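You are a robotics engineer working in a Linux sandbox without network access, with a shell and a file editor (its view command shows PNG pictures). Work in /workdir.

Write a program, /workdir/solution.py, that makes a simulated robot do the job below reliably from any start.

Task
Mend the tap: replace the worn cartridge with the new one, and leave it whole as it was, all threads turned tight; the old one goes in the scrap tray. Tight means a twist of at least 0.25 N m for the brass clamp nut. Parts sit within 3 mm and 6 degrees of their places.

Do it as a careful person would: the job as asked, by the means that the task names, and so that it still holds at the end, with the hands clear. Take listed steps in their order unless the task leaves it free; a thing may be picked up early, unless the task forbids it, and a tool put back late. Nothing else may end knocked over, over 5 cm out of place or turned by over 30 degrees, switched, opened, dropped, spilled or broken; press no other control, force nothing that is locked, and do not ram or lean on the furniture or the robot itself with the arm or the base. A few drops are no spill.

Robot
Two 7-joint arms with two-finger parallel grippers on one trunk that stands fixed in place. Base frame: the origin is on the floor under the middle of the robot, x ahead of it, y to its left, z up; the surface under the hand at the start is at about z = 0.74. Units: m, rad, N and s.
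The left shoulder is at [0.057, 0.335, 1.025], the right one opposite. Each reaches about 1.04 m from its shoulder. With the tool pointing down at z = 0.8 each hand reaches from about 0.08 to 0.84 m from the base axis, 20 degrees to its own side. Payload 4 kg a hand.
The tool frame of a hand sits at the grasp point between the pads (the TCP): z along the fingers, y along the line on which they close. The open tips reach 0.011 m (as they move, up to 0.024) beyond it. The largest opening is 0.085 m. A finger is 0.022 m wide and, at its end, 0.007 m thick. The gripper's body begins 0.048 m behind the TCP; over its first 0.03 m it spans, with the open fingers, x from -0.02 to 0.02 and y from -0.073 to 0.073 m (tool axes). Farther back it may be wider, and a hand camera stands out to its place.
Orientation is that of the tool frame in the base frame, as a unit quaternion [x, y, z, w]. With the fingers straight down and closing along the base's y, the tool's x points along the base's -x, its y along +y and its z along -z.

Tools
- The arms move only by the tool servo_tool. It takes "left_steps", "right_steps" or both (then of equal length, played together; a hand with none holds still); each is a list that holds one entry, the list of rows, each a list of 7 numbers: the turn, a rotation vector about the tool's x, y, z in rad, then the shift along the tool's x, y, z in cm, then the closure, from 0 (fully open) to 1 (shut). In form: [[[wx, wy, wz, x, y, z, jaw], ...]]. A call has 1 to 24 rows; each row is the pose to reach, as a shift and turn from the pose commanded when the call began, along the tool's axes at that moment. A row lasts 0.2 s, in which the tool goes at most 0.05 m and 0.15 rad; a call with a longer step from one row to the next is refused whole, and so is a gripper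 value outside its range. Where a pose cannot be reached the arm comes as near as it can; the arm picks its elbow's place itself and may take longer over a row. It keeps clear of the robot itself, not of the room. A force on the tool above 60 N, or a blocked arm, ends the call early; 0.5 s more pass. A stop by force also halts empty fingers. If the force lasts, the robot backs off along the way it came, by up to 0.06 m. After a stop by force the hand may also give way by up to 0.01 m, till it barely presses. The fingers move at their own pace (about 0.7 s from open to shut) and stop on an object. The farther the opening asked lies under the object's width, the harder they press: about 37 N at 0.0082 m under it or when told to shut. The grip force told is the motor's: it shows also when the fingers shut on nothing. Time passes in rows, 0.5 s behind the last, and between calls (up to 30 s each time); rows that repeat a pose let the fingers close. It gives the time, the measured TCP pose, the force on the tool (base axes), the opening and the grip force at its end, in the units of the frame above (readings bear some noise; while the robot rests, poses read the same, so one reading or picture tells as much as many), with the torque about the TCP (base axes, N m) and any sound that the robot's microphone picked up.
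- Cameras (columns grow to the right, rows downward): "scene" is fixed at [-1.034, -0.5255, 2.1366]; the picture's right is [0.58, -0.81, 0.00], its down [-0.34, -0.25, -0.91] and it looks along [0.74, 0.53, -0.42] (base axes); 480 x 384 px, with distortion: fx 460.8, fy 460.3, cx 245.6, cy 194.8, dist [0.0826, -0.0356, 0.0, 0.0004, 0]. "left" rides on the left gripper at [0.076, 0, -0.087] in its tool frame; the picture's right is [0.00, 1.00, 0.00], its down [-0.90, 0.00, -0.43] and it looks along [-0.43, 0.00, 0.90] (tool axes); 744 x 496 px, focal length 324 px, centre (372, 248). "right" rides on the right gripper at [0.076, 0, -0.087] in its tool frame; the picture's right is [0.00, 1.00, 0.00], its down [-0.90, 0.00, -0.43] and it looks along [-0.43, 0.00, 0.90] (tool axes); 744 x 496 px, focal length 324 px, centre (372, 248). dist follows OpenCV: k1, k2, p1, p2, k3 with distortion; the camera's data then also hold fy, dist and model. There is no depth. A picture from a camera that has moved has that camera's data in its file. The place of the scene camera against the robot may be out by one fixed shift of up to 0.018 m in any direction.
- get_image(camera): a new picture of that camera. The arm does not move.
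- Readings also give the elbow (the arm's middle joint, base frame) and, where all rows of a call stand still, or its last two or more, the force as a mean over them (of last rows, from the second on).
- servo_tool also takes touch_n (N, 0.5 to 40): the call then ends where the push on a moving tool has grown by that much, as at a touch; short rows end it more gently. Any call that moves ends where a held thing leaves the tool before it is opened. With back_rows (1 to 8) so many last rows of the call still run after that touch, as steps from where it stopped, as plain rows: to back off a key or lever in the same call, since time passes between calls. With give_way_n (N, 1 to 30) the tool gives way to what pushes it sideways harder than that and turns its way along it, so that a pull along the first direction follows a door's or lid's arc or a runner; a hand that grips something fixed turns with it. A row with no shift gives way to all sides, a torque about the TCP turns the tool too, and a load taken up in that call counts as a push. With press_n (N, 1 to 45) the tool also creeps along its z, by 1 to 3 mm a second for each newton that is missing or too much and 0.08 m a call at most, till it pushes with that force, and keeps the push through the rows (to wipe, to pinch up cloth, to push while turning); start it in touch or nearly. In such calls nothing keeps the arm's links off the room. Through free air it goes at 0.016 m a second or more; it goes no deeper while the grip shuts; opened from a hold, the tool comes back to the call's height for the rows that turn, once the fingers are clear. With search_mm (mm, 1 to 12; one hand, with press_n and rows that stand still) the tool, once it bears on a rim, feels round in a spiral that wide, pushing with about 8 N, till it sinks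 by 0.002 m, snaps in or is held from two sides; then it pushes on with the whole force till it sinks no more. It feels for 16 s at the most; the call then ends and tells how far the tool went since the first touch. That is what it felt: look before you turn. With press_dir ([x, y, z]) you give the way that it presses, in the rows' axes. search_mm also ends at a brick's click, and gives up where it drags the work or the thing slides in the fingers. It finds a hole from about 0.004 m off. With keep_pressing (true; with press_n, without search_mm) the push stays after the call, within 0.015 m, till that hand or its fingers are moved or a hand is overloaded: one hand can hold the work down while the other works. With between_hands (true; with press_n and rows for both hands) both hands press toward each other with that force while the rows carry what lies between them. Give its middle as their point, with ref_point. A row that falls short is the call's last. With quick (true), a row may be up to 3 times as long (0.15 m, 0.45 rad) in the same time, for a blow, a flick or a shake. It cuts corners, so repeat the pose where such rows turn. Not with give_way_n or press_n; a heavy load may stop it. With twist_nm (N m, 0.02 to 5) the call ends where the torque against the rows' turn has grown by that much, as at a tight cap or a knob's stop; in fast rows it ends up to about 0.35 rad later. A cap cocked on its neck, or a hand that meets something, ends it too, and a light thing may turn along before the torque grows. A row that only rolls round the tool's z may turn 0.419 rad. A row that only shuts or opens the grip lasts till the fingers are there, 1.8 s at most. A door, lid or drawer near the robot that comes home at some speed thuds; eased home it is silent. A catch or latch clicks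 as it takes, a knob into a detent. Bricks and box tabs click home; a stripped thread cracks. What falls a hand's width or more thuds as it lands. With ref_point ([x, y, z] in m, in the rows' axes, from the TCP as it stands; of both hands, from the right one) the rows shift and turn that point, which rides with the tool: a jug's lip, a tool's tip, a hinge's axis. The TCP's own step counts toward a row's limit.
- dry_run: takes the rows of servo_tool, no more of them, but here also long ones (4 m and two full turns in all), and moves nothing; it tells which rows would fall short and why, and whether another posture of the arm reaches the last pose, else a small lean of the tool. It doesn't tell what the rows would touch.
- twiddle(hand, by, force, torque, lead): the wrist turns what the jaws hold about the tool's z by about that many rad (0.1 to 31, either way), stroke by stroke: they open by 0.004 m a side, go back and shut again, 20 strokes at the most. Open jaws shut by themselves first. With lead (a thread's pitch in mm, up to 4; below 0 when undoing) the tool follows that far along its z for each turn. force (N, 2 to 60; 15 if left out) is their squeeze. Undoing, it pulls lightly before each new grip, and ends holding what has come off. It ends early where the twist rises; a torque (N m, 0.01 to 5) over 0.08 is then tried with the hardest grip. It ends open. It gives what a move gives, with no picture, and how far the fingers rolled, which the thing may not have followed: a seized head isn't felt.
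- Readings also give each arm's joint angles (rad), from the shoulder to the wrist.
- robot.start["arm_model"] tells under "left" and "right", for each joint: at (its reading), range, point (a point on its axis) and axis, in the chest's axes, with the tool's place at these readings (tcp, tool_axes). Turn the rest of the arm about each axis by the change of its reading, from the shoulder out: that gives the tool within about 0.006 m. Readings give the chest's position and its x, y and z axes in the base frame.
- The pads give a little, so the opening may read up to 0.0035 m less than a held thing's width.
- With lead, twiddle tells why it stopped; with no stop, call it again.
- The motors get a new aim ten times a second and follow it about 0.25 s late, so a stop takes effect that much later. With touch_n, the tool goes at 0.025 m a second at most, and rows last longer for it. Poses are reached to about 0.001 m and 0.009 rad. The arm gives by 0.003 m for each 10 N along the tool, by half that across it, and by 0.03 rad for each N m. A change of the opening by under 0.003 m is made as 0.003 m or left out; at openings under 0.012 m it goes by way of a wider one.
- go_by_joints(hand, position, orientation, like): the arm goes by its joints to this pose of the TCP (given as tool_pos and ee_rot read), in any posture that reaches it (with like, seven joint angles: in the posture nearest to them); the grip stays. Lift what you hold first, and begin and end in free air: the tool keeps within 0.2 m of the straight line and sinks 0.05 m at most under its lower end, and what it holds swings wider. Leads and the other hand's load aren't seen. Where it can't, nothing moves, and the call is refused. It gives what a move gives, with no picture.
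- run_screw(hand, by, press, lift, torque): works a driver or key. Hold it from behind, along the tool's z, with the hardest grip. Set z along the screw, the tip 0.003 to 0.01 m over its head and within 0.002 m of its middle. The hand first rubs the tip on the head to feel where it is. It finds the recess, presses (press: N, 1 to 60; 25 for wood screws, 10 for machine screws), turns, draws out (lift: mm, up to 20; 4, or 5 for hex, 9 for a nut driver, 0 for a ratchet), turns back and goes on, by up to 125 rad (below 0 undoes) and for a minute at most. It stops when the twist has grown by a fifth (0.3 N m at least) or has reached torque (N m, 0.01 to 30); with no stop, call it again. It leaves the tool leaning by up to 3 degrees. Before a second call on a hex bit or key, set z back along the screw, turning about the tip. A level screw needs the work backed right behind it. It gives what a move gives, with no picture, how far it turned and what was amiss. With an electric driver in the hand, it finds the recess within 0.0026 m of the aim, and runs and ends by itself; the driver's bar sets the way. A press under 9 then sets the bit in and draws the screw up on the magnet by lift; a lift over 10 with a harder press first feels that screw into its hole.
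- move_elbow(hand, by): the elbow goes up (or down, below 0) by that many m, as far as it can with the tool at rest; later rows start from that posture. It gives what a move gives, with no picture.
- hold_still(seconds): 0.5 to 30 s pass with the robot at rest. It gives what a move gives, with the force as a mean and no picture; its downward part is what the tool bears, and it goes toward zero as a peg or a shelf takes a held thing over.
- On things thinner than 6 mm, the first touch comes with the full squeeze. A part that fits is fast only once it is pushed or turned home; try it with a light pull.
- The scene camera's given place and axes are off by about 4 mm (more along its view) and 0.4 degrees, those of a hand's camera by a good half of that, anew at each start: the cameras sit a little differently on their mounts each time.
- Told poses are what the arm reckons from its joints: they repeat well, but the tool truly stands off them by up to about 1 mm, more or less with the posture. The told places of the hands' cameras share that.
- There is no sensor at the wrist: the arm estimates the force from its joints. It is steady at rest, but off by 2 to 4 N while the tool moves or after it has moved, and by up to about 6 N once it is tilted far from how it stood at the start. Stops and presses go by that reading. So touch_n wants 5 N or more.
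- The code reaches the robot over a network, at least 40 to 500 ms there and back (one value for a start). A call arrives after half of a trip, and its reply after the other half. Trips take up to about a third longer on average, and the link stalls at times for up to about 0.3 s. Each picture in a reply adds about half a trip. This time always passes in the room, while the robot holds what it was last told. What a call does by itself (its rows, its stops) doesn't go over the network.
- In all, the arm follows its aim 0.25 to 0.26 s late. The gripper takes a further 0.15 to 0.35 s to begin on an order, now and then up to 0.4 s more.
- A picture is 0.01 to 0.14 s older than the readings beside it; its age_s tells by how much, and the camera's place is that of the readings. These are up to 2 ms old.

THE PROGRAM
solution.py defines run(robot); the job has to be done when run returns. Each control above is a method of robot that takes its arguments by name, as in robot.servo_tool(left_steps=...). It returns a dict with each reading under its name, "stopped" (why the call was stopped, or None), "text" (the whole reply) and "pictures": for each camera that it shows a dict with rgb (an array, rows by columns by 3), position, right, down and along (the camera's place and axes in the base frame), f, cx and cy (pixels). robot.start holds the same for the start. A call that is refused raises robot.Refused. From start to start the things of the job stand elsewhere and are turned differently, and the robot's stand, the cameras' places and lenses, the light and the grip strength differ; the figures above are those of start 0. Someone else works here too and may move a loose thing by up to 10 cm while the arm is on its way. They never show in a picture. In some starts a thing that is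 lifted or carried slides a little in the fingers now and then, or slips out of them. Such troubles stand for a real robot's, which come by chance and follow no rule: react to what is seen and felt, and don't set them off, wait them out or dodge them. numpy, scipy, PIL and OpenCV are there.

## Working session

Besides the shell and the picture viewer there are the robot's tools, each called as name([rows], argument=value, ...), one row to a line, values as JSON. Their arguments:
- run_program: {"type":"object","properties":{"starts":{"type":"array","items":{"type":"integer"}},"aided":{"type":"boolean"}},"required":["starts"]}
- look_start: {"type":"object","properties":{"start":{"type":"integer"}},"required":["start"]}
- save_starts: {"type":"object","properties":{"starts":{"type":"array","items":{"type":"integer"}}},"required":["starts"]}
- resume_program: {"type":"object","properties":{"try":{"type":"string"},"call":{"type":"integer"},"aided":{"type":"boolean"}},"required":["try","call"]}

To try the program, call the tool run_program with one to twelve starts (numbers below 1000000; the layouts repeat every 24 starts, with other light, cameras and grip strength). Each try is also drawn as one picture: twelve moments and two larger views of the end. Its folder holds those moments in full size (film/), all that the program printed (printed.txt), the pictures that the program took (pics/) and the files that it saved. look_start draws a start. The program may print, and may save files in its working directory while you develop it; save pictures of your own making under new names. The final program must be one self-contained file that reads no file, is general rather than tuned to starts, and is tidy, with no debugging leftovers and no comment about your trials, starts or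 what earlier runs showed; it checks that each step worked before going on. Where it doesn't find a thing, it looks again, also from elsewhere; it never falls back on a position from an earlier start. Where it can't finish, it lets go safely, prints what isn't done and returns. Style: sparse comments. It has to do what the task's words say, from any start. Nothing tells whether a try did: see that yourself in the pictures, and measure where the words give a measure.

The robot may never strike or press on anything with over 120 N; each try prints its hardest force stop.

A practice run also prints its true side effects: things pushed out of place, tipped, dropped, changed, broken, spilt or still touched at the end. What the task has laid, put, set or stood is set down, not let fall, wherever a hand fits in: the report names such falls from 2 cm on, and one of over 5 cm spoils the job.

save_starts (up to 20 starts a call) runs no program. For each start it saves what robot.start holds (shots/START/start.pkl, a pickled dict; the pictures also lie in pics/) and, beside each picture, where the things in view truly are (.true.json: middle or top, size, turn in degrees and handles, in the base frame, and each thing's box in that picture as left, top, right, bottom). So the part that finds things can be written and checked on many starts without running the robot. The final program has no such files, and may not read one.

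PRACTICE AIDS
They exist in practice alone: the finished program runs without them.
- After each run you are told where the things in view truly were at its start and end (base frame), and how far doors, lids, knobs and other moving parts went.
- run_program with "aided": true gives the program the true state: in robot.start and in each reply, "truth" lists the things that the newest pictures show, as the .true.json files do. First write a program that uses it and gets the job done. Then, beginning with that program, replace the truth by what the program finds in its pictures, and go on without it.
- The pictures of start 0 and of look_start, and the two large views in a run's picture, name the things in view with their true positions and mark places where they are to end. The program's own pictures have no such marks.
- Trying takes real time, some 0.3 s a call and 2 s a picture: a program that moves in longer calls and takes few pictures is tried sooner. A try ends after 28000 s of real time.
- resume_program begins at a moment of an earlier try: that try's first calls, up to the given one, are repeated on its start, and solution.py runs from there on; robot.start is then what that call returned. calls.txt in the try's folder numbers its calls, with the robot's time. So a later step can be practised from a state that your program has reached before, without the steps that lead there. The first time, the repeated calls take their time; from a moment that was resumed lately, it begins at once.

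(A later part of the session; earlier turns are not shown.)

```bash
cd /workdir && cat src/3b_shapes.py src/3c_eyes.py
```

```text
@dataclass(frozen=True)
class Shape:
    """How a thing looks: patches of colour (the first is the same at any yaw) and edges."""
    patches: tuple
    edges: np.ndarray
    period: float = 0.0

    def colour_match(self, view, poses, foot, count=None):
        return np.min([view.sample(layer, placed(points, poses, foot)).mean(axis=1)
                       for layer, points in self.patches[:count]], axis=0)

    def match(self, view, poses, foot, reach=0.0):
        return edge_match(view, self.edges, poses, foot, reach) * ramp(self.colour_match(view, poses, foot), 0.0, 0.5)

    def fit(self, view, pose, foot, span, turn, reach=0.0):
        """The pose that fits the picture best near the given one, and how well it does."""
        return climb(lambda poses: self.match(view, poses, foot, reach), np.asarray(pose), span, min(turn, self.period / 2))

    def find(self, view, spots, foot):
        """Searches all these spots."""
        poses = np.column_stack([spots, np.zeros(len(spots))])
        poses = poses[self.colour_match(view, poses, foot, 1) > 0.5] if len(poses) else poses
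        if not len(poses):
            return None, 0.0
        poses = np.vstack([poses + (0, 0, yaw) for yaw in np.arange(0, self.period + 0.01, 0.2)])
        scores, fits = ramp(self.colour_match(view, poses, foot), 0.3, 0.7), [(None, 0.0)]
        likely = scores > 0
        if likely.any():
            scores[likely] *= edge_match(view, self.edges[::2], poses[likely], foot, 0.003)
        while scores.max() > 0 and len(fits) < 5:
            best = poses[scores.argmax()]
            fits.append(self.fit(view, best, foot, 0.006, 0.3, 0.0013))
            scores[np.linalg.norm((poses - best) * (1, 1, 0.02), axis=1) < 0.01] = 0
        return max(fits, key=lambda fit: fit[1])


def circles(*sizes, count=36):
    return np.vstack([circle(radius, height, count) for radius, height in sizes])


def rectangle(length, width, height):
    corners = [(x * length / 2, y * width / 2, height) for x, y in ((1, 1), (-1, 1), (-1, -1), (1, -1))]
    return np.vstack([line(corners[k - 1], corners[k])[1:-1] for k in range(4)])


@dataclass(frozen=True)
class Grasp:
    rise: float             # of the TCP above the part's foot
    width: float
    opening: float
    turns: tuple = None     # of the hand from the part's yaw; any if None
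    offset: tuple = (0.0, 0.0)
    slack: float = 0.0035   # of the width


@dataclass(frozen=True, eq=False)
class Rest:
    """One way in which a thing stands or lies."""
    shape: Shape
    radius: float
    height: float
    grasp: Grasp = None
    top: float = None       # where its top points, from its yaw, if it lies on its side


CHROME_ARC = 0.87   # farther from its ridge, a chrome cylinder mirrors the table
LENGTHWISE = (0.0, np.pi)
NECK = Grasp(0.062, 0.023, 0.042)
BARREL = Grasp(0.038, 0.035, 0.056)
STEM = Grasp(0.0805, 0.0105, 0.032, tuple(np.arange(4) * np.pi / 2))


def lying(colour, drums, rise, period=2 * np.pi, arc=np.pi / 2):
    """Cylinders (radius, start, end) on one axis, lying on the first of them with the last as the top."""
    radius = drums[0][0]
    ridge = [line((start + 0.003, 0, radius + r), (end - 0.003, 0, radius + r), 6) for r, start, end in drums[:2]]
    shape = Shape(((colour, circle(0.008, 1.7 * radius, 12)), (colour, np.vstack(ridge))),
                  np.vstack([drum(*sizes, radius, arc) for sizes in drums]), period)
    return Rest(shape, max(np.hypot(r, x) for r, *ends in drums for x in ends), 2 * radius,
                Grasp(rise, 2 * radius, min(2 * radius + 0.028, 0.08), LENGTHWISE), 0.0)


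def cartridge_rests(colour, grasp):
    standing = Shape(((colour, circles((0.015, 0.036), (0.012, 0.02), count=12)),),
                     np.vstack([circles((0.0175, 0.036), (0.0115, 0.055)),
                                rectangle(0.012, 0.009, 0.072), rectangle(0.012, 0.009, 0.056)]), np.pi)
    return [Rest(standing, 0.0175, 0.073, grasp),
            lying(colour, [(0.0175, -0.021, 0.015), (0.0115, 0.015, 0.035), (0.0055, 0.035, 0.052)], 0.026)]


def arm_grasp(aside):
    return Grasp(0.0266, 0.012, 0.042, LENGTHWISE, (0.042, aside), 0.0075)


def overturned_lever(roll):
    """The lever with its bore showing, rolled about its arm by this angle."""
    turn = Rotation.from_euler("x", roll)
    shift = 0.016 * UP - turn.apply(0.02 * UP) * UP
    arm = [line((0.03, y, 0.014), (0.098, y, 0.029), 18) for y in (-0.0085, 0.0085)]
    edges = np.vstack([circle(0.02175, 0.0), rectangle(0.012, 0.009, 0.0)[::2]] + arm)
    shape = Shape((("metal", moved(circle(0.012, 0.0, 12), turn, shift)),), moved(edges, turn, shift), 2 * np.pi)
    return Rest(shape, 0.03, 0.046, arm_grasp(-0.02 * np.sin(roll)), -np.copysign(np.pi / 2, roll))


def lever_on_side(side):
    """The lever lying on its hub's rim, with the button to the left (1) or to the right (-1)."""
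    hub = moved(np.vstack([drum(0.022, -0.012, 0.011, 0.022, CHROME_ARC), drum(0.009, 0.013, 0.023, 0.022)]),
                Rotation.from_euler("z", side * np.pi / 2))
    arm = [line((0.028, side * y, 0.025), (0.098, side * (y + 0.015), 0.016), 18) for y in (0.0015, 0.0085)]
    shape = Shape((("metal", circle(0.007, 0.042, 12)),), np.vstack([hub] + arm), 2 * np.pi)
    return Rest(shape, 0.03, 0.046, arm_grasp(side * 0.008), side * np.pi / 2)


def lever_rests():
    halves = [(colour, circle(0.002, 0.035, 4) + (0, y, 0, 0, 0, 0)) for colour, y in (("blue", 0.004), ("red", -0.004))]
    arm = [line((0.028, side * y, z), (0.095, side * y, z + 0.0145))
           for side in (-1, 1) for y, z in ((0.0085, 0.0175), (0.007, 0.0205))]
    shape = Shape((("button", circle(0.004, 0.035, 8)), ("metal", circle(0.015, 0.024, 16)), *halves),
                  np.vstack([circles((0.008, 0.035), (0.009, 0.033), (0.01875, 0.024), (0.02175, 0.019), count=28),
                             line((-0.007, 0, 0.035), (0.007, 0, 0.035))] + arm), 2 * np.pi)
    turns = tuple(end + turn for end in LENGTHWISE for turn in (0.0, 0.35, -0.35, 0.7, -0.7))
    return [Rest(shape, 0.022, 0.035, Grasp(0.026, 0.044, 0.064, turns)), lever_on_side(1), lever_on_side(-1),
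            overturned_lever(2.34), overturned_lever(-2.34), overturned_lever(np.pi)]


def shroud_rests():
    around = ("table", circle(0.034, 0.04, 16))
    standing = Shape((("metal", circles((0.016, 0.04), (0.021, 0.04), count=12)), around),
                     circles((0.0125, 0.04), (0.02375, 0.04), (0.02675, 0.036)))
    inverted = Shape((("metal", circle(0.019, 0.02, 16)), around),
                     circles((0.0125, 0.003), (0.0248, 0.04), (0.02675, 0.04)))
    return [Rest(standing, 0.027, 0.04, Grasp(0.032, 0.054, 0.076)), Rest(inverted, 0.027, 0.04, Grasp(0.028, 0.054, 0.078)),
            lying("metal", [(0.027, -0.02, 0.02)], 0.031, np.pi, CHROME_ARC)]


def nut_rests():
    standing = Shape((("brass", circle(0.0155, 0.029, 16)), ("not brass", circle(0.003, 0.025, 6))),
                     np.vstack([circles((0.01175, 0.029), (0.0235, 0.021)), polygon(6, 0.018, 0.029)]), np.pi / 3)
    inverted = Shape((("brass", circle(0.0215, 0.029, 16)), ("not brass", circle(0.003, 0.006, 6))),
                     circles((0.01175, 0.008), (0.0205, 0.029), (0.0235, 0.029)))
    return [Rest(standing, 0.024, 0.029, Grasp(0.025, 0.048, 0.068)), Rest(inverted, 0.024, 0.029, Grasp(0.025, 0.048, 0.074)),
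            lying("brass", [(0.024, -0.017, 0.004), (0.0195, 0.004, 0.012)], 0.028)]


RING_REST = Rest(Shape((("red", circle(0.0148, 0.005, 16)), ("not red", circle(0.005, 0.005, 8))),
                       circles((0.01175, 0.0033), (0.01775, 0.0033))), 0.0176, 0.005, Grasp(0.0215, 0.035, 0.045))
TRAY_REST = Rest(Shape((("red", circles((0.02, 0.028), (0.04, 0.028), count=12)), ("red", rectangle(0.12, 0.09, 0.028)),
                        ("not red", rectangle(0.15, 0.12, 0.028))), rectangle(0.13, 0.1, 0.028), np.pi), 0.0, TRAY_RIM)


def leaflet_match(views, poses):
    """How well the leaning leaflet, standing at these poses, explains the pictures."""
    def board(across, up):
        return np.array([(LEAFLET_HALF[0] - LEAFLET_RUN * t, y, LEAFLET_HEIGHT * t) for y in across for t in up])
    across, up = np.linspace(-0.2, 0.2, 9), np.linspace(0.03, 0.97, 7)
    inside = np.vstack([board(across, up), board(across, [0.03]), board([-0.2, 0.2], up)])
    outside = np.vstack([board(across, [0.0]) + (gap, 0, 0) for gap in (0.008, 0.016, 0.024)]
                        + [board([-0.22, 0.22, -0.23, 0.23], up)])
    score = np.zeros(len(poses))
    for view in views:
        for points, paper, table in ((inside, 1, -3), (outside, -1, 1)):
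            points = placed(points, poses, 0.0)
            score += (paper * view.sample("paper", points) + table * view.sample("table", points)).mean(axis=1)
    return score


class TableMap:
    """Where the table is and where it has been seen bare."""
    CELL = 0.004

    def __init__(self, views):
        self.cells = np.stack(np.meshgrid(np.arange(0.15, 1.15, self.CELL), np.arange(-0.8, 0.8, self.CELL)), axis=-1)
        points = np.dstack([self.cells, np.full(self.cells.shape[:2], TABLE)])
        bare = np.max([view.sample("table", points) for view in views], axis=0) > 0.5
        count, labels, stats, _ = cv2.connectedComponentsWithStats(
            cv2.morphologyEx(bare.astype(np.uint8), cv2.MORPH_OPEN, np.ones((3, 3))))
        if count < 2:
            raise Failure("the table is not in sight")
        bare = (labels == 1 + stats[1:, cv2.CC_STAT_AREA].argmax()).astype(np.uint8)
        self.room = cv2.distanceTransform(np.pad(bare, 1), cv2.DIST_L2, 5)[1:-1, 1:-1] * self.CELL
        self.inside = cv2.fillConvexPoly(np.zeros_like(bare), cv2.convexHull(cv2.findNonZero(bare)), 1) > 0

    def spots(self):
        return self.cells[self.inside]

    def bare_spots(self, room):
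        return self.cells[::3, ::3][self.room[::3, ::3] > room]

    def strike_out(self, xy):
        self.room[np.linalg.norm(self.cells - xy, axis=-1) < 0.08] = 0

    def find_leaflet(self, views):
        spots = self.cells[::4, ::4][(self.inside & (self.room == 0))[::4, ::4]]
        poses = np.vstack([np.column_stack([spots, np.full(len(spots), yaw)]) for yaw in np.arange(0, 6.28, 0.15)])
        best = poses[leaflet_match(views, poses).argmax()]
        pose, score = climb(lambda poses: leaflet_match(views, poses), best, 0.03, 0.15)
        if score > 0.4 * len(views):
            return Block(pose[:2], LEAFLET_HEIGHT, 0.005, pose[2], LEAFLET_HALF, LEAFLET_HEIGHT / LEAFLET_RUN)
        return None


class Part:
    """A loose thing: how it can rest (upright first), how it sits in the tap and where it is now."""

    def __init__(self, name, rests, seat=0.0, ledge=None, place="tap"):
        self.name, self.rests, self.rest = name, rests, rests[0]
        self.seat = seat        # of its foot above the table when it is in the tap
        self.ledge = ledge      # height above its foot and opening at which the finger tips rest on it
        self.place, self.xy, self.yaw = place, None, 0.0
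        self.facing = self.lean = 0.0   # of the hand when it last gripped the part
        self.blocked = []       # facings at which the fingers met something on their way down

    @property
    def fallen(self):
        return self.rest is not self.rests[0]

    def grip_point(self, grasp):
        return self.xy + grasp.offset[0] * heading(self.yaw) + grasp.offset[1] * heading(self.yaw + np.pi / 2)

    def righting_direction(self, facing):
        """Where the finger tips have to swing to raise the top of the fallen part."""
        return facing + np.pi if self.rest.top is None else self.yaw + self.rest.top


class Scene:
    """What is known about the things on the table."""

    def __init__(self):
        self.lever = Part("lever", lever_rests(), 0.150, (0.024, 0.023))
        self.shroud = Part("shroud", shroud_rests(), 0.110, (0.04, 0.033))
        self.nut = Part("nut", nut_rests(), 0.116, (0.029, 0.028))
        self.ring = Part("ring", [RING_REST], 0.130, (0.005, 0.028))
        self.worn = Part("worn cartridge", cartridge_rests("tan", NECK), 0.094, (0.073, 0.0))
        self.new = Part("new cartridge", cartridge_rests("blue", STEM), 0.094, (0.073, 0.0), "unknown")
        self.tray = Part("scrap tray", [TRAY_REST], place="unknown")
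        self.parts = [self.lever, self.shroud, self.nut, self.ring, self.worn, self.new, self.tray]
        self.table = self.leaflet = self.tap_xy = self.tap_yaw = None

    def tap_top(self):
        return max([BODY_TOP] + [part.seat + part.rest.height for part in self.parts if part.place == "tap"])

    def plate(self):
        return Block(self.tap_xy, PLATE_TOP, 0.0, self.tap_yaw, (0.055, 0.075))

    def tray_outline(self):
        return Block(self.tray.xy, TRAY_RIM, 0.0, self.tray.yaw, (0.065, 0.05))

    def fixtures(self):
        blocks = [self.leaflet] if self.leaflet else []
        if self.tap_xy is not None:
            along, across = heading(self.tap_yaw), heading(self.tap_yaw + np.pi / 2)
            blocks += [self.plate(), Block(self.tap_xy, 0.014, 0.029), Block(self.tap_xy, BODY_TOP, 0.027),
                       Block(self.tap_xy + 0.058 * along, 0.088, 0.0, self.tap_yaw, (0.058, 0.016))]
            blocks += [Block(self.tap_xy + x * along + y * across, 0.014, 0.008)
                       for x in (-0.045, 0.045) for y in (-0.06, 0.06)]
        return blocks

    def blocks_of(self, part):
        if part.place not in ("tap", "table", "tray") or part.place == "tap" and self.tap_xy is None:
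            return []
        if part is self.tray:
            sides = [(part.yaw + k * np.pi / 2, *(0.062, 0.047)[::1 - k % 2 * 2]) for k in range(4)]
            return [Block(part.xy + out * heading(yaw), TRAY_RIM, 0.004, yaw, (0.0, half)) for yaw, out, half in sides]
        xy, foot = (self.tap_xy, part.seat) if part.place == "tap" else (part.xy, self.floor_at(part.xy))
        blocks = [Block(xy, foot + part.rest.height + 0.002, part.rest.radius)]
        if part is self.lever:
            blocks.append(Block(xy + 0.05 * heading(part.yaw), foot + 0.037, 0.01 + 0.02 * part.fallen, part.yaw, (0.045, 0.0)))
        return blocks

    def blocks(self, ignore=()):
        return self.fixtures() + [block for part in self.parts if part not in ignore for block in self.blocks_of(part)]

    def room(self, spots):
        return np.min([block.distance(spots) for block in self.blocks()], axis=0)

    def in_tray(self, xy):
        return self.tray.place == "table" and self.tray_outline().distance(xy) <= 0

    def floor_at(self, xy):
        if self.tap_xy is not None and self.plate().distance(xy) <= 0:
            return PLATE_TOP
        return TRAY_FLOOR * self.in_tray(xy)

    def sight(self, part, views, foot=0.0, within=None, rests=None):
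        """Looks for a thing in these pictures and notes where and how it lies, if it is found."""
        spots = self.table.spots()
        if within:
            spots = spots[np.linalg.norm(spots - part.xy, axis=1) < within]
        others = self.blocks([part, self.tray]) if part is not self.tray else self.fixtures()
        tops = np.column_stack([spots, np.full(len(spots), TABLE + foot + np.clip(part.rest.height, 0.012, 0.03))])
        fits = []
        for view in views:
            rays = tops[:, None] + np.linspace(0, 0.7, 24)[:, None] * (view.position - tops[:, None])
            in_sight = np.ones(len(spots), bool)
            for block in others:
                in_sight &= block.gap(rays).min(axis=1) > 0
            fits += [(*rest.shape.find(view, spots[in_sight], foot), rest) for rest in rests or [part.rest]]
        pose, score, rest = max(fits, key=lambda fit: fit[1])
        if score > GOOD_MATCH:
            part.xy, part.rest = pose[:2], rest
            part.yaw += wrap(pose[2] - part.yaw, rest.shape.period or 2 * np.pi)
        return score > GOOD_MATCH

    def watch(self, view):
        """Follows the loose things in this picture, in case one has been moved."""
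        for part in self.parts:
            if part.place == "table":
                self.sight(part, [view], within=0.12)

    def free_spots(self, holds, near, tail=None):
        """Bare places, the best first, in reach for each (arm, facing, lean), with room for a lever's arm along `tail`."""
        spots = self.table.bare_spots(0.05)
        room = self.room(spots)
        if tail is not None:
            for length in (0.05, 0.1):
                room = np.minimum(room, self.room(spots + length * heading(tail)) + 0.02)
        points = np.column_stack([spots, np.full(len(spots), TABLE + 0.2)])
        spares = np.array([arm.spare_reach(points, facing, lean) for arm, facing, lean in holds])
        spare = spares.min(axis=0)
        score = 5 * np.minimum(room, 0.085) + 2 * np.minimum(spare, 0.11) - np.linalg.norm(spots - near, axis=1)
        usable = (room > 0.055) & (spare > 0.015) & (spares.max(axis=0) < 0.36)
        return spots[usable][np.argsort(-score[usable])]
```

```bash
cd /workdir && cat src/2_arm.py src/4_hand.py
```

```text
class Link:
    """The robot together with its newest readings."""

    def __init__(self, robot):
        self.robot = robot
        self.reading = robot.start

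    def call(self, tool, **arguments):
        self.reading = getattr(self.robot, tool)(**arguments)
        return self.reading


class Arm:
    """Moves one hand through poses (position, facing, lean, bank) given in the base frame."""

    def __init__(self, link, side):
        self.link, self.side = link, side
        model = link.reading["arm_model"][side]
        self.shoulder = np.add(model["point"][1], link.reading["chest position"])
        self.command = (self.pos, self.rot)
        self.aim, self.lean, self.bank = self.pos, 0.0, 0.0
        self.opening = FULL_OPENING
        self.loaded = None
        self.camera_error = np.zeros(3)
        self.sounds = ""

        self.roll_sign = np.sign(np.dot(model["axis"][6], self.rot.apply(UP)))
        x, y, _ = self.rot.apply([1, 0, 0])
        unwound = self.azimuth(self.pos) - self.wrist_roll
        self.facing = unwound + wrap(np.arctan2(y, x) - unwound)

    def read(self, name):
        return np.array(self.link.reading[f"{self.side}_{name}"])

    @property
    def pos(self):
        return self.read("tool_pos")

    @property
    def rot(self):
        return Rotation.from_quat(self.read("ee_rot"))

    @property
    def turn(self):
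        return self.facing, self.lean, self.bank

    @property
    def height(self):
        return self.pos[2] - TABLE

    @property
    def width(self):
        return float(self.read("width"))

    @property
    def push(self):
        return self.read("wrist_force")[2]

    @property
    def twist(self):
        return self.read("ft_torque")[2]

    @property
    def wrist_roll(self):
        return self.read("joint angles")[6] * self.roll_sign

    @property
    def wrist_flipped(self):
        return self.read("joint angles")[5] < 0

    def azimuth(self, point):
        return np.arctan2(point[1] - self.shoulder[1], point[0] - self.shoulder[0])

    def roll(self, point, facing):
        """How far the wrist is turned from the middle of its range."""
        return wrap(facing - self.azimuth(point))

    def to_wrist(self, point, *turn):
        return point - WRIST_TO_TCP * frame(*turn).apply(UP) - self.shoulder

    def spare_reach(self, point, facing=0.0, lean=0.0):
        return UPPER_ARM + FOREARM - np.linalg.norm(self.to_wrist(point, facing, lean), axis=-1)

    def can_take(self, point, *turn):
        """Whether the arm gets there with its elbow up and its wrist neither straight nor at a limit."""
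        chord = self.to_wrist(point, *turn)
        span = np.linalg.norm(chord)
        if not 0.3 < span < UPPER_ARM + FOREARM - 0.01:
            return False
        droop = np.arccos((span ** 2 + FOREARM ** 2 - UPPER_ARM ** 2) / (2 * span * FOREARM))
        forearm = frame(np.arctan2(chord[1], chord[0]), np.arccos(-chord[2] / span) - droop)
        tool = (forearm.inv() * frame(*turn)).as_matrix()
        swing, bend, roll = np.arctan2(tool[1, 2], -tool[0, 2]), np.arccos(tool[2, 2]), np.arctan2(tool[2, 1], tool[2, 0])
        return abs(swing) < 1.9 and 0.25 < bend < 2.0 and max(abs(roll), abs(self.roll(point, turn[0]))) < 2.45

    def play(self, poses, **options):
        """Runs through the poses and returns why the hand stopped early, or None."""
        while poses:
            chunk = poses[:20]
            origin, inverse = self.command[0], self.command[1].inv()
            rows = [[*(inverse * frame(*turn)).as_rotvec(), *inverse.apply(pos - origin) * 100,
                     1 - self.opening / FULL_OPENING] for pos, *turn in chunk]
            reply = self.link.call("servo_tool", **{f"{self.side}_steps": [np.array(rows).tolist()]}, **options)
            self.sounds += " ".join(line for line in reply["text"].splitlines() if line.startswith("heard"))
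            stop = reply["stopped"] or ("out of reach" if "out of reach" in reply["text"] else None)
            if not stop:
                self.aim, self.facing, self.lean, self.bank = chunk[-1]
                self.command = (self.aim, frame(*self.turn))
                poses = poses[20:]
                continue
            reached = self.adopt_measured_pose(chunk)
            # Finger tips that come off a surface can be mistaken for a grip that is lost.
            if self.loaded or "held thing" not in stop:
                return stop
            poses = self.path(*poses[reached]) + poses[reached + 1:]
        return None

    def adopt_measured_pose(self, poses):
        """Carries on from where the hand really is; returns the index of the nearest pose."""
        nearest = int(np.argmin([np.linalg.norm(pos - self.pos) + 0.1 * (frame(*turn).inv() * self.rot).magnitude()
                                 for pos, *turn in poses]))
        _, facing, self.lean, self.bank = poses[nearest]
        x, y, _ = self.rot.apply([1, 0, 0])
        self.aim, self.facing = self.pos, facing + wrap(np.arctan2(y, x) - facing)
        self.command = (self.pos, self.rot)
        return nearest

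    def path(self, pos=None, facing=None, lean=None, bank=None, step=0.04, turn=0.13):
        start = np.array([*self.aim, *self.turn])
        end = np.array([*(self.aim if pos is None else pos),
                        *(old if new is None else new for old, new in zip(self.turn, (facing, lean, bank)))])
        change = end - start
        count = max(np.linalg.norm(change[:3]) / step, abs(change[3:]).sum() / turn, 1)
        return [(pose[:3], *pose[3:]) for pose in np.linspace(start, end, int(np.ceil(count)) + 1)[1:]]

    def move(self, pos=None, facing=None, step=0.04, turn=0.13, rest=0, **options):
        poses = self.path(pos, facing, step=step, turn=turn)
        return self.play(poses + poses[-1:] * rest, **options)

    def trust_measurement(self, share):
        """In free air the measured pose tells what the arm is really being told."""
        pos, rot = self.command
        self.command = (pos + share * (self.pos - pos),
                        rot * Rotation.from_rotvec(share * (rot.inv() * self.rot).as_rotvec()))

    def settle(self):
        for _ in range(2):
            tilt = (self.rot.inv() * frame(*self.turn)).magnitude()
            if np.linalg.norm((self.pos - self.aim)[:2]) < 0.0009 and tilt < 0.01:
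                break
            self.trust_measurement(0.5)
            self.move()

    def set_opening(self, opening):
        if opening != self.opening:
            self.opening = opening
            self.move()

    def keep_elbow_up(self):
        if self.elbow_lean() > 0.33:
            self.link.call("move_elbow", hand=self.side, by=0.3)
            self.trust_measurement(0.5)

    def elbow_lean(self):
        """Sine of the angle by which the elbow has swung out of the upright plane."""
        wrist = self.pos - WRIST_TO_TCP * self.rot.apply(UP) - self.shoulder
        normal = np.cross(wrist, self.read("elbow") - self.shoulder)
        return abs(normal[2]) / np.linalg.norm(normal)

    def ease_wrist(self):
        if abs(self.wrist_roll) > 2.8:
            self.move(facing=self.facing + np.copysign(0.3, self.wrist_roll))

    def unwind(self, pos, facing, lean):
        """Goes to a pose in free air with the elbow up and all joints far from their limits."""
        swing = self.azimuth(pos) * -np.sign(self.shoulder[1])
        self.link.call("go_by_joints", hand=self.side, position=pos.tolist(),
                       orientation=frame(facing, lean).as_quat().tolist(), like=[swing, 0.1, 0, 1.4, 0, 1.3, 0])
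        self.adopt_measured_pose([(pos, facing, lean, 0.0)])

    def look(self):
        picture = self.link.robot.get_image(camera=self.side)["pictures"][self.side]
        return View(picture, -self.rot.apply(self.camera_error))




class Handler:
    """Finds, carries and sets down the loose things, with one hand at a time."""

    def __init__(self, robot):
        self.link = Link(robot)
        self.arms = [Arm(self.link, side) for side in ("left", "right")]
        self.scene = Scene()
        self.grasp = None

    @property
    def held(self):
        return self.arm.loaded

    def holding(self):
        return self.arm.read("grasp_force") > 8 and self.arm.width > 0.004

    def expect_no_stop(self, stop):
        if self.held and not self.holding():
            part, self.arm.loaded = self.held, None
            part.place, part.xy = "unknown", self.arm.pos[:2]
            raise Failure(f"the {part.name} left the fingers")
        if stop:
            raise Failure(stop)

    def outline(self, turn, opening):
        """The hand and what it holds, as offsets from the TCP."""
        points = frame(*turn).apply(hand_points(opening))
        if self.held:
            part, foot = self.held, -self.grasp.rise - 0.008
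            along = heading(turn[0] + part.yaw - part.facing)
            rim = [np.append(part.rest.radius * heading(a), foot) for a in np.arange(8) * np.pi / 4]
            if part is self.scene.lever:
                rim += [np.append(r * along, foot + 0.01) for r in (0.04, 0.07, 0.1)]
            points = np.vstack([points, rim - np.append(self.grasp.offset[0] * along, 0)])
        return points

    def hand_room(self, pos, turn, opening, ignore=None):
        """How near the hand comes to other things on its way down to this pose."""
        points = pos + self.outline(turn, opening)
        points = np.vstack([points + rise * UP for rise in (0.0, 0.015, 0.03, 0.045)])
        floor = self.scene.floor_at(pos[:2])
        return min(block.gap(points).min() for block in self.scene.blocks([ignore]) if block.top != floor)

    def clear_height(self, pos, *turn, floor=0.015):
        """The lowest height of the TCP at which the hand passes over everything at this place."""
        offsets = self.outline(turn, self.arm.opening)
        points = pos + offsets
        lowest = np.full(len(points), TABLE + floor)
        for block in self.scene.blocks():
            near = block.distance(points) < 0.025
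            lowest[near] = np.maximum(lowest, block.height(points, 0.02) + 0.008)[near]
        return (lowest - offsets[:, 2]).max()

    def route(self, pos, facing, lean=0.0, bank=0.0):
        """Poses that lead up, over whatever is in the way and down to the given one."""
        arm = self.arm
        turn = (arm.azimuth(pos) + arm.roll(pos, facing), lean, bank)
        floor = 0.08 if np.linalg.norm((pos - arm.aim)[:2]) > 0.03 else 0.015
        across = [(arm.aim, *arm.turn)] + arm.path(pos, *turn, step=0.03, turn=0.12)
        heights = np.array([max(pose[0][2], self.clear_height(*pose, floor=floor)) for pose in across])
        heights = np.minimum(np.maximum.accumulate(heights), np.maximum.accumulate(heights[::-1])[::-1])
        for k in range(1, len(heights)):
            heights[k] = max(heights[k], heights[k - 1] - 0.03)
            heights[-k - 1] = max(heights[-k - 1], heights[-k] - 0.03)
        across = [(np.append(pose[0][:2], z), *pose[1:]) for pose, z in zip(across, heights)]
        rise = [(p, *arm.turn) for p in steps_between(arm.aim, across[0][0])]
        sink = [(p, *turn) for p in steps_between(across[-1][0], pos)]
        return rise + across[1:] + sink

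    def travel(self, pos, *turn):
        arm = self.arm
        stop = arm.play(self.route(pos, *turn))
        if arm.wrist_flipped and not self.held and (stop or not arm.lean):
            self.untangle()
            stop = arm.play(self.route(pos, *turn))
        self.expect_no_stop(stop)
        arm.trust_measurement(0.3)
        arm.keep_elbow_up()

    def hover(self, pos, *turn):
        """Goes to this pose, or above it as far as the things round it require."""
        self.travel(np.append(pos[:2], max(pos[2], self.clear_height(pos, *turn))), *turn)

    def overview(self):
        self.arm.unwind(at([0.55, np.copysign(0.2, self.arm.shoulder[1])], 0.46), 0.0, 0.44)

    def untangle(self):
        """A leaning hand can leave the wrist flipped over; it is turned back high above the table."""
        arm = self.arm
        arm.ease_wrist()
        high = at([0.45, np.copysign(0.3, arm.shoulder[1])], 0.46)
        self.expect_no_stop(arm.play(self.route(high, arm.azimuth(high) + np.sign(arm.wrist_roll))))
        self.overview()

    def withdraw(self):
        if self.held:
            raise Failure(f"the {self.held.name} is still in the hand")
        self.arm.opening = FULL_OPENING
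        self.travel(at([0.38, np.copysign(0.42, self.arm.shoulder[1])], 0.42), 0.0)

    def use(self, arm):
        if arm is not self.arm:
            self.withdraw()
            self.arm = arm

    def lower_to(self, pos, touch=6):
        """Goes straight down and tells whether something was touched on the way."""
        arm = self.arm
        stop = arm.move(pos, step=0.02, touch_n=touch)
        touched = bool(stop) and "force on the tool changed" in stop
        self.expect_no_stop(None if touched else stop)
        if touched:
            arm.aim = np.append(pos[:2], arm.pos[2])
            arm.command = (arm.aim, frame(*arm.turn))
        return touched

    def lift(self, distance, step=0.02):
        self.expect_no_stop(self.arm.move(self.arm.aim + distance * UP, step=step))

    def lookouts(self, near, height):
        """Pictures from above: first round `near`, then all over the table."""
        arms = sorted(self.arms, key=lambda arm: arm is not self.arm)
        places = [(self.arm, near + shift) for shift in ((0, 0), (0, 0.14), (0, -0.14), (-0.14, 0))]
        places += [(arm, np.array([x, y * np.sign(arm.shoulder[1])]))
                   for arm in arms[:1 if self.held else 2] for x, y in ((0.66, 0.08), (0.66, 0.36), (0.46, 0.36), (0.46, 0.08))]
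        for arm, xy in places:
            if arm.can_take(at(xy, height), arm.azimuth(xy), 0.44):
                self.use(arm)
                if not self.held:
                    arm.opening = FULL_OPENING
                self.hover(at(xy, height), arm.azimuth(xy), 0.44)
                yield arm.look()

    def search(self, part, views, foot=0.0, height=0.3):
        """Finds a thing in these pictures or else from other places."""
        if not self.scene.sight(part, views, foot):
            near = np.array([0.55, 0.0]) if part.xy is None else part.xy
            if not any(self.scene.sight(part, [view], foot) for view in self.lookouts(near, height)):
                raise Failure(f"the {part.name} is not to be seen")

    def confirm(self, part):
        """Looks at a part from close by, to see how it lies."""
        for lean in LEANS:
            for arm in sorted(self.arms, key=lambda arm: arm is not self.arm):
                facing = arm.azimuth(part.xy)
                pos = at(part.xy - (0.02 + 0.15 * np.sin(lean)) * heading(facing), 0.14)
                if arm.can_take(pos + 0.06 * UP, facing, lean):
                    self.use(arm)
                    arm.opening = FULL_OPENING
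                    self.hover(pos, facing, lean)
                    return self.scene.sight(part, [arm.look()], self.scene.floor_at(part.xy), 0.06, part.rests)
        return False

    def locate(self, part):
        """Finds a part that has been dropped, moved or tipped over."""
        if not self.confirm(part):
            if not any(self.scene.sight(part, [view], rests=part.rests) and self.confirm(part)
                       for view in self.lookouts(part.xy, 0.3)):
                raise Failure(f"the {part.name} is not to be seen")
        part.place = "table"

    def grasp_pos(self, xy, foot, grasp, facing, lean=0.0, bank=0.0):
        """Where the TCP goes; leaning pads keep their lowest corner as high as upright ones."""
        rise = grasp.rise + 0.011 * abs(np.sin(lean)) - tip_length(grasp.width) * (1 - np.cos(lean))
        return at(xy - TCP_TO_PINCH * frame(facing, lean, bank).apply(UP)[:2], foot + rise)

    def pick_pos(self, part, grasp, *turn):
        return self.grasp_pos(part.grip_point(grasp), self.scene.floor_at(part.xy), grasp, *turn)

    def hover_rise(self, part, grasp):
        return max(part.rest.height + 0.035 - grasp.rise, 0.03)

    def plan_grasp(self, arm, part, grasp, leans=(0.0,), suits=lambda facing: True):
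        """The best facing and lean for taking a part off the table, or None."""
        facings = part.yaw + np.array(grasp.turns) if grasp.turns else arm.azimuth(part.xy) + np.arange(-5, 6) * 0.4
        options = []
        for facing in filter(suits, facings):
            if any(abs(wrap(facing - other, np.pi)) < 0.3 for other in part.blocked):
                continue
            cost = 0.0002 * abs(arm.roll(part.xy, facing)) + 0.002 * abs(np.sin(2 * (facing - part.yaw))) * bool(grasp.turns)
            # A fallen part is taken with the tips swung back, so that they can swing far forward.
            wanted = -LEANS[-1] * np.cos(part.righting_direction(facing) - facing) * part.fallen
            for lean in leans:
                pos = self.pick_pos(part, grasp, facing, lean)
                if arm.can_take(pos, facing, lean) and arm.can_take(pos + 0.08 * UP, facing, max(lean, 0)):
                    room = self.hand_room(pos, (facing, lean), grasp.opening, part)
                    if room > 0.004:
                        options.append((min(room, 0.015) - cost - 0.02 * abs(lean - wanted), facing, lean))
        return max(options)[1:] if options else None

    def close_on(self, part, grasp):
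        arm = self.arm
        soft = part is self.scene.ring
        if soft:
            arm.set_opening(grasp.width + 0.002)
        arm.set_opening(max(grasp.width - (0.009 if soft else 0.014), 0.0))
        if not self.holding():
            arm.move(rest=3)
        width = arm.width
        if not self.holding() or abs(width - grasp.width) > grasp.slack:
            arm.set_opening(grasp.opening)
            raise Failure(f"the fingers closed to {width * 1000:.0f} mm, not on the {part.name}")
        arm.loaded, self.grasp, part.facing, part.lean = part, grasp, arm.facing, arm.lean

    def let_go(self):
        self.arm.loaded = None
        self.arm.set_opening(self.grasp.opening)

    def pick(self, arm, part, grasp, facing, lean):
        """Takes a part off the table, unless a close look shows that it needs another plan."""
        self.use(arm)
        arm.opening, above = grasp.opening, self.hover_rise(part, grasp) * UP
        if lean < 0:
            self.hover(self.pick_pos(part, grasp, facing) + above, facing)
        else:
            self.travel(self.pick_pos(part, grasp, facing, lean) + above, facing, lean)
        pose, score = part.rest.shape.fit(arm.look(), [*part.xy, part.yaw], self.scene.floor_at(part.xy), 0.012, 0.8)
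        if score < GOOD_MATCH:
            part.place = "unknown"
            raise Failure(f"the {part.name} is not where it was")
        turned = wrap(pose[2] - part.yaw, np.pi / 2) * bool(grasp.turns)
        part.xy, part.yaw, facing = pose[:2], pose[2], arm.facing + turned
        pos = self.pick_pos(part, grasp, facing, lean)
        if abs(turned) > 0.2 or self.hand_room(pos, (facing, lean), grasp.opening, part) < 0.003:
            return
        if lean < 0:
            self.travel(pos + above, facing, lean)
        else:
            self.expect_no_stop(arm.move(pos + above, facing))
        arm.settle()
        if part is self.scene.ring:
            self.lower_to(pos - 0.008 * UP)
        elif self.lower_to(pos, touch=8) and arm.pos[2] > pos[2] + 0.004:
            part.blocked.append(facing)
            raise Failure(f"the fingers came down on something beside the {part.name}")
        self.close_on(part, grasp)
        part.place, part.blocked = "hand", []
        self.lift(0.025)

    def look_down_on(self, xy, facing, lean):
        """Brings the held part to where it doesn't hide a place, and looks what has changed there."""
        self.hover(self.grasp_pos(xy - 0.13 * np.sin(lean) * heading(facing), 0.125, self.grasp, facing, lean), facing, lean)
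        self.scene.watch(self.arm.look())

    def set_down(self, xy, *turn):
        arm, part = self.arm, self.held
        pos = self.grasp_pos(xy, self.scene.floor_at(xy), self.grasp, *turn)
        self.travel(pos + 0.065 * UP, *turn)
        self.lower_to(pos - (0.003 if part.fallen else 0.015) * UP)
        if arm.pos[2] - pos[2] > 0.02:
            self.scene.table.strike_out(xy)
            raise Failure(f"something is in the way of the {part.name}")
        part.xy, part.place = xy, "unknown" if part.fallen else "table"
        part.yaw += arm.facing - part.facing
        self.let_go()
        if part.fallen:
            if part.rest.top is None:
                part.yaw = part.righting_direction(arm.facing)
            self.expect_no_stop(arm.move(arm.aim - 0.06 * arm.rot.apply(UP), step=0.008))
            self.locate(part)
        else:
            self.lift(self.hover_rise(part, self.grasp))

    def ways_down(self, xy):
        """Turns of the hand in which it can set the held part down here; a fallen part is tipped toward upright."""
        arm, part = self.arm, self.held
        azimuth, pos = arm.azimuth(xy), at(xy, self.grasp.rise)
        if part.lean >= 0 and not part.fallen:
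            choices = [[(azimuth, part.lean)]] * int(arm.spare_reach(at(xy, 0.2), azimuth, part.lean) > 0.015)
        else:
            offset = part.facing - part.righting_direction(part.facing)
            choices = [[tipped(side + offset, side, angle) for angle in (TIPPING_ANGLE, 0.0, -TIPPING_ANGLE)]
                       if part.fallen else [(side, part.lean), (side, 0.0)] for side in azimuth + np.array([1.4, -1.4])]
            choices = [turns for turns in choices
                       if all(arm.can_take(pos + rise * UP, *turn) for turn in turns for rise in (0.0, 0.13))]
        return [turns[0] for turns in choices
                if all(self.hand_room(pos, turn, self.grasp.opening) > 0.015 for turn in turns)]

    def park(self, near, receiver):
        """Sets the held part down on a free place from which `receiver` can take it."""
        arm, part, scene = self.arm, self.held, self.scene
        facing, lean = arm.azimuth(near), max(part.lean, 0) * (not part.fallen)
        tail = facing + part.yaw - part.facing if part is scene.lever else None
        for _ in range(4):
            spots = scene.free_spots([(arm, facing, lean), (receiver, 0.0, 0.0)], near, tail)
            xy, turn = next(((xy, turn) for xy in spots for turn in self.ways_down(xy)), (None, None))
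            if xy is None:
                break
            self.look_down_on(xy, turn[0], lean)
            if scene.room(xy) > 0.05 and self.ways_down(xy):
                return self.set_down(xy, *turn)
        raise Failure(f"there is no place for the {part.name}")

    def shift(self, part, receiver):
        """Moves a part that `receiver` can't take as it is to a place where it can."""
        grasp = BARREL if part.rest.grasp in (NECK, STEM) else part.rest.grasp
        for arm in sorted(self.arms, key=lambda arm: arm is not receiver):
            plan = self.plan_grasp(arm, part, grasp, np.union1d(LEANS, np.negative(LEANS)))
            if plan:
                self.pick(arm, part, grasp, *plan)
                return self.held and self.park(part.xy, arm if part.fallen else receiver)
        part.place, part.blocked = "unknown", []
        raise Failure(f"the {part.name} is out of reach")

    def fetch(self, arm, part, lean=0.0, suits=lambda facing: True):
        for _ in range(8):
            plan = not part.fallen and self.plan_grasp(arm, part, part.rest.grasp, (lean,), suits)
            if plan:
                self.pick(arm, part, part.rest.grasp, *plan)
            else:
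                self.shift(part, arm)
            if self.held:
                return
        raise Failure(f"the {part.name} can't be gripped")
```

```bash
cd /workdir && cat src/4_job.py
```

```text
class Job(Handler):
    """The work at the tap. Every step starts from the state that it finds, so it can be tried again."""

    def __init__(self, robot):
        super().__init__(robot)
        self.start_views = [View(robot.start["pictures"][arm.side]) for arm in self.arms]
        self.worker = self.tap_facing = None
        self.tap_rise = 0.0

    def survey(self):
        scene, views = self.scene, list(self.start_views)
        for self.arm in self.arms:
            self.arm.move(at(self.arm.aim, 0.46))
            self.overview()
            views.append(self.arm.look())
        scene.table = TableMap(views)
        scene.leaflet = scene.table.find_leaflet(views)
        scene.tap_xy = None
        self.search(scene.lever, views, scene.lever.seat, 0.46)
        scene.tap_xy, scene.tap_yaw = scene.lever.xy, scene.lever.yaw
        self.worker = max(self.arms, key=lambda arm: arm.spare_reach(self.on_tap(0.2)))
        for self.arm in sorted(self.arms, key=lambda arm: arm is self.worker):
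            if self.arm is not self.worker:
                self.withdraw()
        for part in (scene.tray, scene.new):
            self.search(part, views)
            part.place = "table"

    def measure_tap(self):
        """Views from three sides tell the tap's axis apart from the error in the camera's place."""
        scene, lever, arm = self.scene, self.scene.lever, self.worker
        self.use(arm)
        arm.camera_error, rows, seen = np.zeros(3), [], []
        for turn in (-1.5, 1.5, 0.0):
            azimuth = arm.azimuth(scene.tap_xy)
            self.tap_facing = azimuth + wrap(scene.tap_yaw - azimuth, np.pi)
            view = self.look_at_tap(azimuth + turn if turn else self.tap_facing)
            pose, score = lever.rest.shape.fit(view, [*scene.tap_xy, scene.tap_yaw], lever.seat, 0.012, 0.6)
            if score < GOOD_MATCH:
                raise Failure("the lever is not to be seen on the tap")
            scene.tap_xy, scene.tap_yaw = pose[:2], pose[2]
            rows.append(np.hstack([np.eye(2), arm.rot.as_matrix()[:2, :2]]))
            seen.append(pose[:2])
        solution, residual = np.linalg.lstsq(np.vstack(rows), np.hstack(seen), rcond=None)[:2]
        if residual[0] > 0.002 ** 2:
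            raise Failure("the views of the tap don't agree")
        scene.tap_xy, arm.camera_error[:2] = solution[:2], solution[2:]
        self.tap_facing += wrap(scene.tap_yaw - self.tap_facing, np.pi)
        lever.yaw = scene.tap_yaw

    def on_tap(self, height):
        return at(self.scene.tap_xy, height + self.tap_rise)

    def look_at_tap(self, facing):
        self.arm.opening = FULL_OPENING
        self.travel(self.on_tap(0.215), facing)
        return self.arm.look()

    def height_on_tap(self, part):
        """How high the part's foot is in the tap, going by a picture; None if it isn't there."""
        self.use(self.worker)
        view, shape = self.look_at_tap(self.tap_facing), part.rests[0].shape
        yaws = self.scene.tap_yaw + np.arange(0, shape.period + 0.01, 0.02)
        poses = np.column_stack([np.tile(self.scene.tap_xy, (len(yaws), 1)), yaws])
        feet = part.seat + np.arange(-0.004, 0.035, 0.0005)
        scores = np.array([shape.match(view, poses, foot) for foot in feet])
        row, column = np.unravel_index(scores.argmax(), scores.shape)
        if scores.max() < 0.8 * GOOD_MATCH:
            return None
        part.yaw, part.rest = yaws[column], part.rests[0]
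        return feet[row]

    def locate(self, part):
        if np.linalg.norm(part.xy - self.scene.tap_xy) < 0.04 and self.height_on_tap(part):
            part.place = "tap"
        else:
            super().locate(part)

    def recover(self):
        """Empties the hand safely, clears the work and finds what is missing."""
        arm = self.arm
        if self.held and self.held.place == "tap":
            self.let_go()
        if not self.held:
            arm.set_opening(max(arm.opening, self.grasp.opening if self.grasp else FULL_OPENING))
        arm.ease_wrist()
        if arm.height < 0.25:
            self.lift(0.05, step=0.01)
        if self.held:
            self.park(arm.pos[:2], arm)
        for part in self.scene.parts:
            if part.place == "unknown" and part.xy is not None:
                self.locate(part)

    def over_tap(self, facing, lean=0.0, opening=None):
        below = self.grasp.rise + 0.008 if self.held else tip_length(0.012)
        pos = self.on_tap(self.scene.tap_top() + below + 0.009)
        self.travel(pos - np.append(0.01 * np.sin(lean) * heading(facing), 0), facing, lean)
        if opening is not None:
            self.arm.set_opening(opening)
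        self.arm.settle()

    def grip_on_tap(self, part, facing, lean=0.0):
        foot = self.height_on_tap(part)
        if foot is None:
            part.place, part.xy = "unknown", self.scene.tap_xy
            raise Failure(f"the {part.name} is not to be seen on the tap")
        foot = part.seat if foot < part.seat + 0.002 else foot
        if part is self.scene.lever:
            askew = wrap(part.yaw - facing, np.pi)
            facing += askew - np.clip(askew, -0.3, 0.3)
        self.over_tap(facing, lean, part.rest.grasp.opening)
        if self.lower_to(self.grasp_pos(self.scene.tap_xy, foot + self.tap_rise, part.rest.grasp, facing, lean), touch=8):
            raise Failure(f"the fingers came down on the {part.name}")
        self.close_on(part, part.rest.grasp)

    def draw_out(self, part):
        top = BODY_TOP if part in (self.scene.worn, self.scene.new) else STEM_TOP
        self.lift(top + part.rest.grasp.rise + 0.02 - self.arm.height, step=0.008)
        if self.arm.push < -8:
            raise Failure(f"the {part.name} did not come off")
        part.place = "hand"

    def touch_top(self, part):
        """Rests the finger tips on a part in the tap and returns how far it stands above its seat."""
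        height, opening = part.ledge
        level = self.on_tap(part.seat + height + tip_length(opening))
        if self.arm.opening != opening:
            self.over_tap(self.tap_facing, opening=opening)
        if not self.lower_to(level - 0.012 * UP):
            raise Failure(f"the finger tips did not find the {part.name}")
        return self.arm.pos[2] - level[2]

    def feel_tap_height(self):
        self.tap_rise += self.touch_top(self.scene.worn)
        self.lift(0.015)

    def turn_nut(self, angle, bias):
        """Turns the gripped nut (counter-clockwise above 0) along its thread, pulling or pushing by `bias`."""
        arm = self.arm
        start, facing = arm.aim, arm.facing
        turns = np.linspace(0, angle, int(np.ceil(abs(angle) / 0.14)) + 1)[1:]
        self.expect_no_stop(arm.play([(start + (bias + THREAD_LEAD * t) * UP, facing + t, 0.0, 0.0) for t in turns]))

    def regrip_nut(self, facing, angle_up):
        """Takes a new grip on the nut, which is turned up from its seat by this angle."""
        arm, nut = self.arm, self.scene.nut
        arm.move(np.append(arm.aim[:2], arm.pos[2]))
        arm.loaded = None
        arm.set_opening(0.06)
        arm.move(self.on_tap(nut.seat + THREAD_LEAD * np.clip(angle_up, 0, THREAD_ANGLE) + nut.rest.grasp.rise))
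        arm.move(facing=facing, turn=0.3)
        arm.keep_elbow_up()
        self.close_on(nut, nut.rest.grasp)

    def unscrew(self, start, stroke):
        arm = self.arm
        angle_up = (arm.aim[2] - self.on_tap(self.scene.nut.seat + self.grasp.rise)[2]) / THREAD_LEAD
        for count in range(1, 14):
            low = arm.pos[2]
            self.turn_nut(stroke, 0.003)
            if arm.pos[2] - low > THREAD_LEAD * stroke + 0.0013:
                self.lift(0.004, step=0.004)
                if arm.pos[2] - low > 0.005:
                    return
            self.regrip_nut(start, angle_up + stroke * count)
        raise Failure("the nut did not come loose")

    def pull_off(self, part):
        arm = self.worker
        azimuth = arm.azimuth(self.scene.tap_xy)
        if part is self.scene.nut:
            stroke = 2.75
            start = azimuth - stroke / 2
            self.grip_on_tap(part, start)
            self.unscrew(start, stroke)
        elif part is self.scene.ring:
            self.grip_on_tap(part, self.tap_facing)
        else:
            # Far out the shoulder has little pull to spare; a leaning hand and a low elbow relieve it.
            reach = np.linalg.norm(self.scene.tap_xy - arm.shoulder[:2])
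            self.grip_on_tap(part, azimuth, np.arcsin(np.clip((reach - 0.45) / WRIST_TO_TCP, 0, 0.68)))
            self.link.call("move_elbow", hand=arm.side, by=1.23 - arm.read("elbow")[2])
        self.draw_out(part)
        arm.keep_elbow_up()

    def take_off(self, part):
        if part.place == "tap":
            self.pull_off(part)
            self.park(self.scene.tap_xy, self.worker)

    def fetch(self, arm, part, lean=0.0, suits=lambda facing: True):
        self.take_off(part)
        super().fetch(arm, part, lean, suits)

    def reaches_tray(self, arm, lean):
        xy = self.scene.tray.xy
        return arm.spare_reach(at(xy, 0.2), arm.azimuth(xy), lean) > 0.015

    def scrap_worn(self):
        scene, worn, tray = self.scene, self.scene.worn, self.scene.tray
        ways = [(arm, lean) for lean in LEANS for arm in self.arms if self.reaches_tray(arm, lean)]
        if not ways:
            raise Failure("the scrap tray is out of reach")
        if worn.place == "tap":
            self.pull_off(worn)
            if not self.reaches_tray(self.arm, worn.lean):
                self.park(tray.xy, ways[0][0])
        if worn.place == "table":
            self.fetch(ways[0][0], worn, ways[0][1])
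        carrier, lean = self.arm, worn.lean
        self.look_down_on(tray.xy, carrier.azimuth(tray.xy), lean)
        self.search(tray, [carrier.look()])
        self.set_down(tray.xy, carrier.azimuth(tray.xy), lean)
        worn.place = "unknown"
        self.locate(worn)
        if not scene.in_tray(worn.xy):
            raise Failure("the worn cartridge is not in the tray")
        worn.place = "tray"

    def slide_on(self, part, facing, free_to):
        """Lowers the held part onto the tap until it is within `free_to` of its seat."""
        arm = self.arm
        self.over_tap(facing)
        seated = self.on_tap(part.seat + self.grasp.rise)
        self.lower_to(seated - 0.006 * UP, touch=7)
        if arm.pos[2] - seated[2] > free_to:
            arm.move(rest=2, press_n=8, search_mm=5)
            self.expect_no_stop(None)
            print('searched', part.name, np.round((arm.pos - seated) * 1000, 1))
        if arm.pos[2] - seated[2] > free_to:
            raise Failure(f"the {part.name} stopped {(arm.pos[2] - seated[2]) * 1000:.0f} mm short of its seat")
        part.place = "tap"
        part.yaw += arm.facing - part.facing

    def release_on_tap(self):
        self.arm.move(np.append(self.arm.aim[:2], self.arm.pos[2]))
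        self.let_go()

    def press(self, limit):
        """Pushes down step by step until a snap is heard or the force reaches the limit."""
        arm = self.arm
        arm.sounds = ""
        for _ in range(14):
            if "snap" in arm.sounds or arm.push > limit:
                break
            arm.move(arm.aim - 0.004 * UP, step=0.002, rest=2)

    def expect_seated(self, part):
        self.arm.move(np.append(self.scene.tap_xy, self.arm.pos[2] + 0.008), step=0.01)
        excess = self.touch_top(part)
        print('seat', part.name, round(excess * 1000, 1))
        self.lift(0.01, step=0.01)
        if abs(excess) > 0.0018:
            raise Failure(f"the {part.name} is not on its seat")

    def press_home(self, part, force):
        """The pads would slip along a part, so it is pushed home with the finger tips."""
        self.release_on_tap()
        self.touch_top(part)
        self.press(force)
        self.expect_seated(part)

    def fit_cartridge(self):
        arm, new = self.worker, self.scene.new
        self.fetch(arm, new)
        # The slot in the foot runs along the stem's long side and has to meet the rib in the bore.
        facing = self.tap_facing
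        if arm.width > STEM.width:
            facing -= np.copysign(np.pi / 2, arm.roll(self.scene.tap_xy, facing))
        self.slide_on(new, facing, 0.028)
        self.press(24)
        self.press_home(new, 26)

    def fit_ring(self):
        ring = self.scene.ring
        self.fetch(self.worker, ring)
        self.slide_on(ring, self.tap_facing, 0.008)
        self.press_home(ring, 10)

    def tighten(self):
        """Turns on until the pads slip on the knurl; returns the twist that the nut then bears."""
        arm, twists = self.arm, []
        for _ in range(16):
            self.expect_no_stop(arm.move(facing=arm.facing - 0.1, rest=2))
            twists.append(arm.twist)
        self.release_on_tap()
        return np.mean(sorted(twists)[-3:]) - arm.twist

    def fit_nut(self):
        arm, nut, stroke = self.worker, self.scene.nut, 2.62
        self.fetch(arm, nut)
        start = arm.azimuth(self.scene.tap_xy) + stroke / 2
        self.slide_on(nut, start, THREAD_LEAD * THREAD_ANGLE + 0.005)
        for count in range(7):
            self.regrip_nut(start, THREAD_ANGLE - stroke * count)
            self.turn_nut(-stroke, -0.0005 if count else -0.002)
        for _ in range(4):
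            self.regrip_nut(start, 0.0)
            twist = self.tighten()
            if twist > 0.35:
                self.touch_top(nut)
                return self.expect_seated(nut)
        raise Failure("the nut did not get tight")

    def snap_home(self, part):
        self.press_home(part, 48)
        if "snap" not in self.arm.sounds:
            raise Failure(f"the {part.name} did not snap home")

    def fit_shroud(self):
        shroud = self.scene.shroud
        self.fetch(self.worker, shroud)
        self.slide_on(shroud, self.tap_facing, 0.008)
        self.snap_home(shroud)

    def fit_lever(self):
        scene, lever = self.scene, self.scene.lever
        self.fetch(self.worker, lever,
                   suits=lambda facing: abs(self.worker.roll(scene.tap_xy, facing + scene.tap_yaw - lever.yaw)) < 2.0)
        self.slide_on(lever, lever.facing + scene.tap_yaw - lever.yaw, 0.008)
        self.snap_home(lever)
        if self.height_on_tap(lever) is None or abs(wrap(lever.yaw - scene.tap_yaw)) > np.radians(5):
            raise Failure("the lever does not point along the spout")

    def steps(self):
        scene = self.scene
        return [("find the tap, the tray and the new cartridge", self.survey),
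                ("measure the tap", self.measure_tap),
                ("take off the lever", lambda: self.take_off(scene.lever)),
                ("feel the tap's height", self.feel_tap_height),
                ("take off the shroud", lambda: self.take_off(scene.shroud)),
                ("unscrew the nut", lambda: self.take_off(scene.nut)),
                ("take off the ring", lambda: self.take_off(scene.ring)),
                ("put the worn cartridge in the tray", self.scrap_worn),
                ("fit the new cartridge", self.fit_cartridge),
                ("fit the ring", self.fit_ring),
                ("screw on the nut and tighten it", self.fit_nut),
                ("fit the shroud", self.fit_shroud),
                ("fit the lever", self.fit_lever),
                ("withdraw the hand", self.withdraw)]

    def attempt(self, step, tries=8):
        """Returns what kept the step from working, or None."""
        for count in range(tries):
            try:
                if count:
                    self.recover()
                step()
                return None
            except (Failure, self.link.robot.Refused) as trouble:
                reason = str(trouble)
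                print('retry:', reason)
        return reason


def run(robot):
    job = Job(robot)
    steps = job.steps()
    for index, (name, step) in enumerate(steps):
        reason = job.attempt(step)
        if reason:
            print(f"Could not {name}: {reason}.")
            print("Not done: " + "; ".join(name for name, _ in steps[index:]) + ".")
            job.attempt(job.withdraw)
            return
    print("The cartridge is replaced and the tap is whole.")
```

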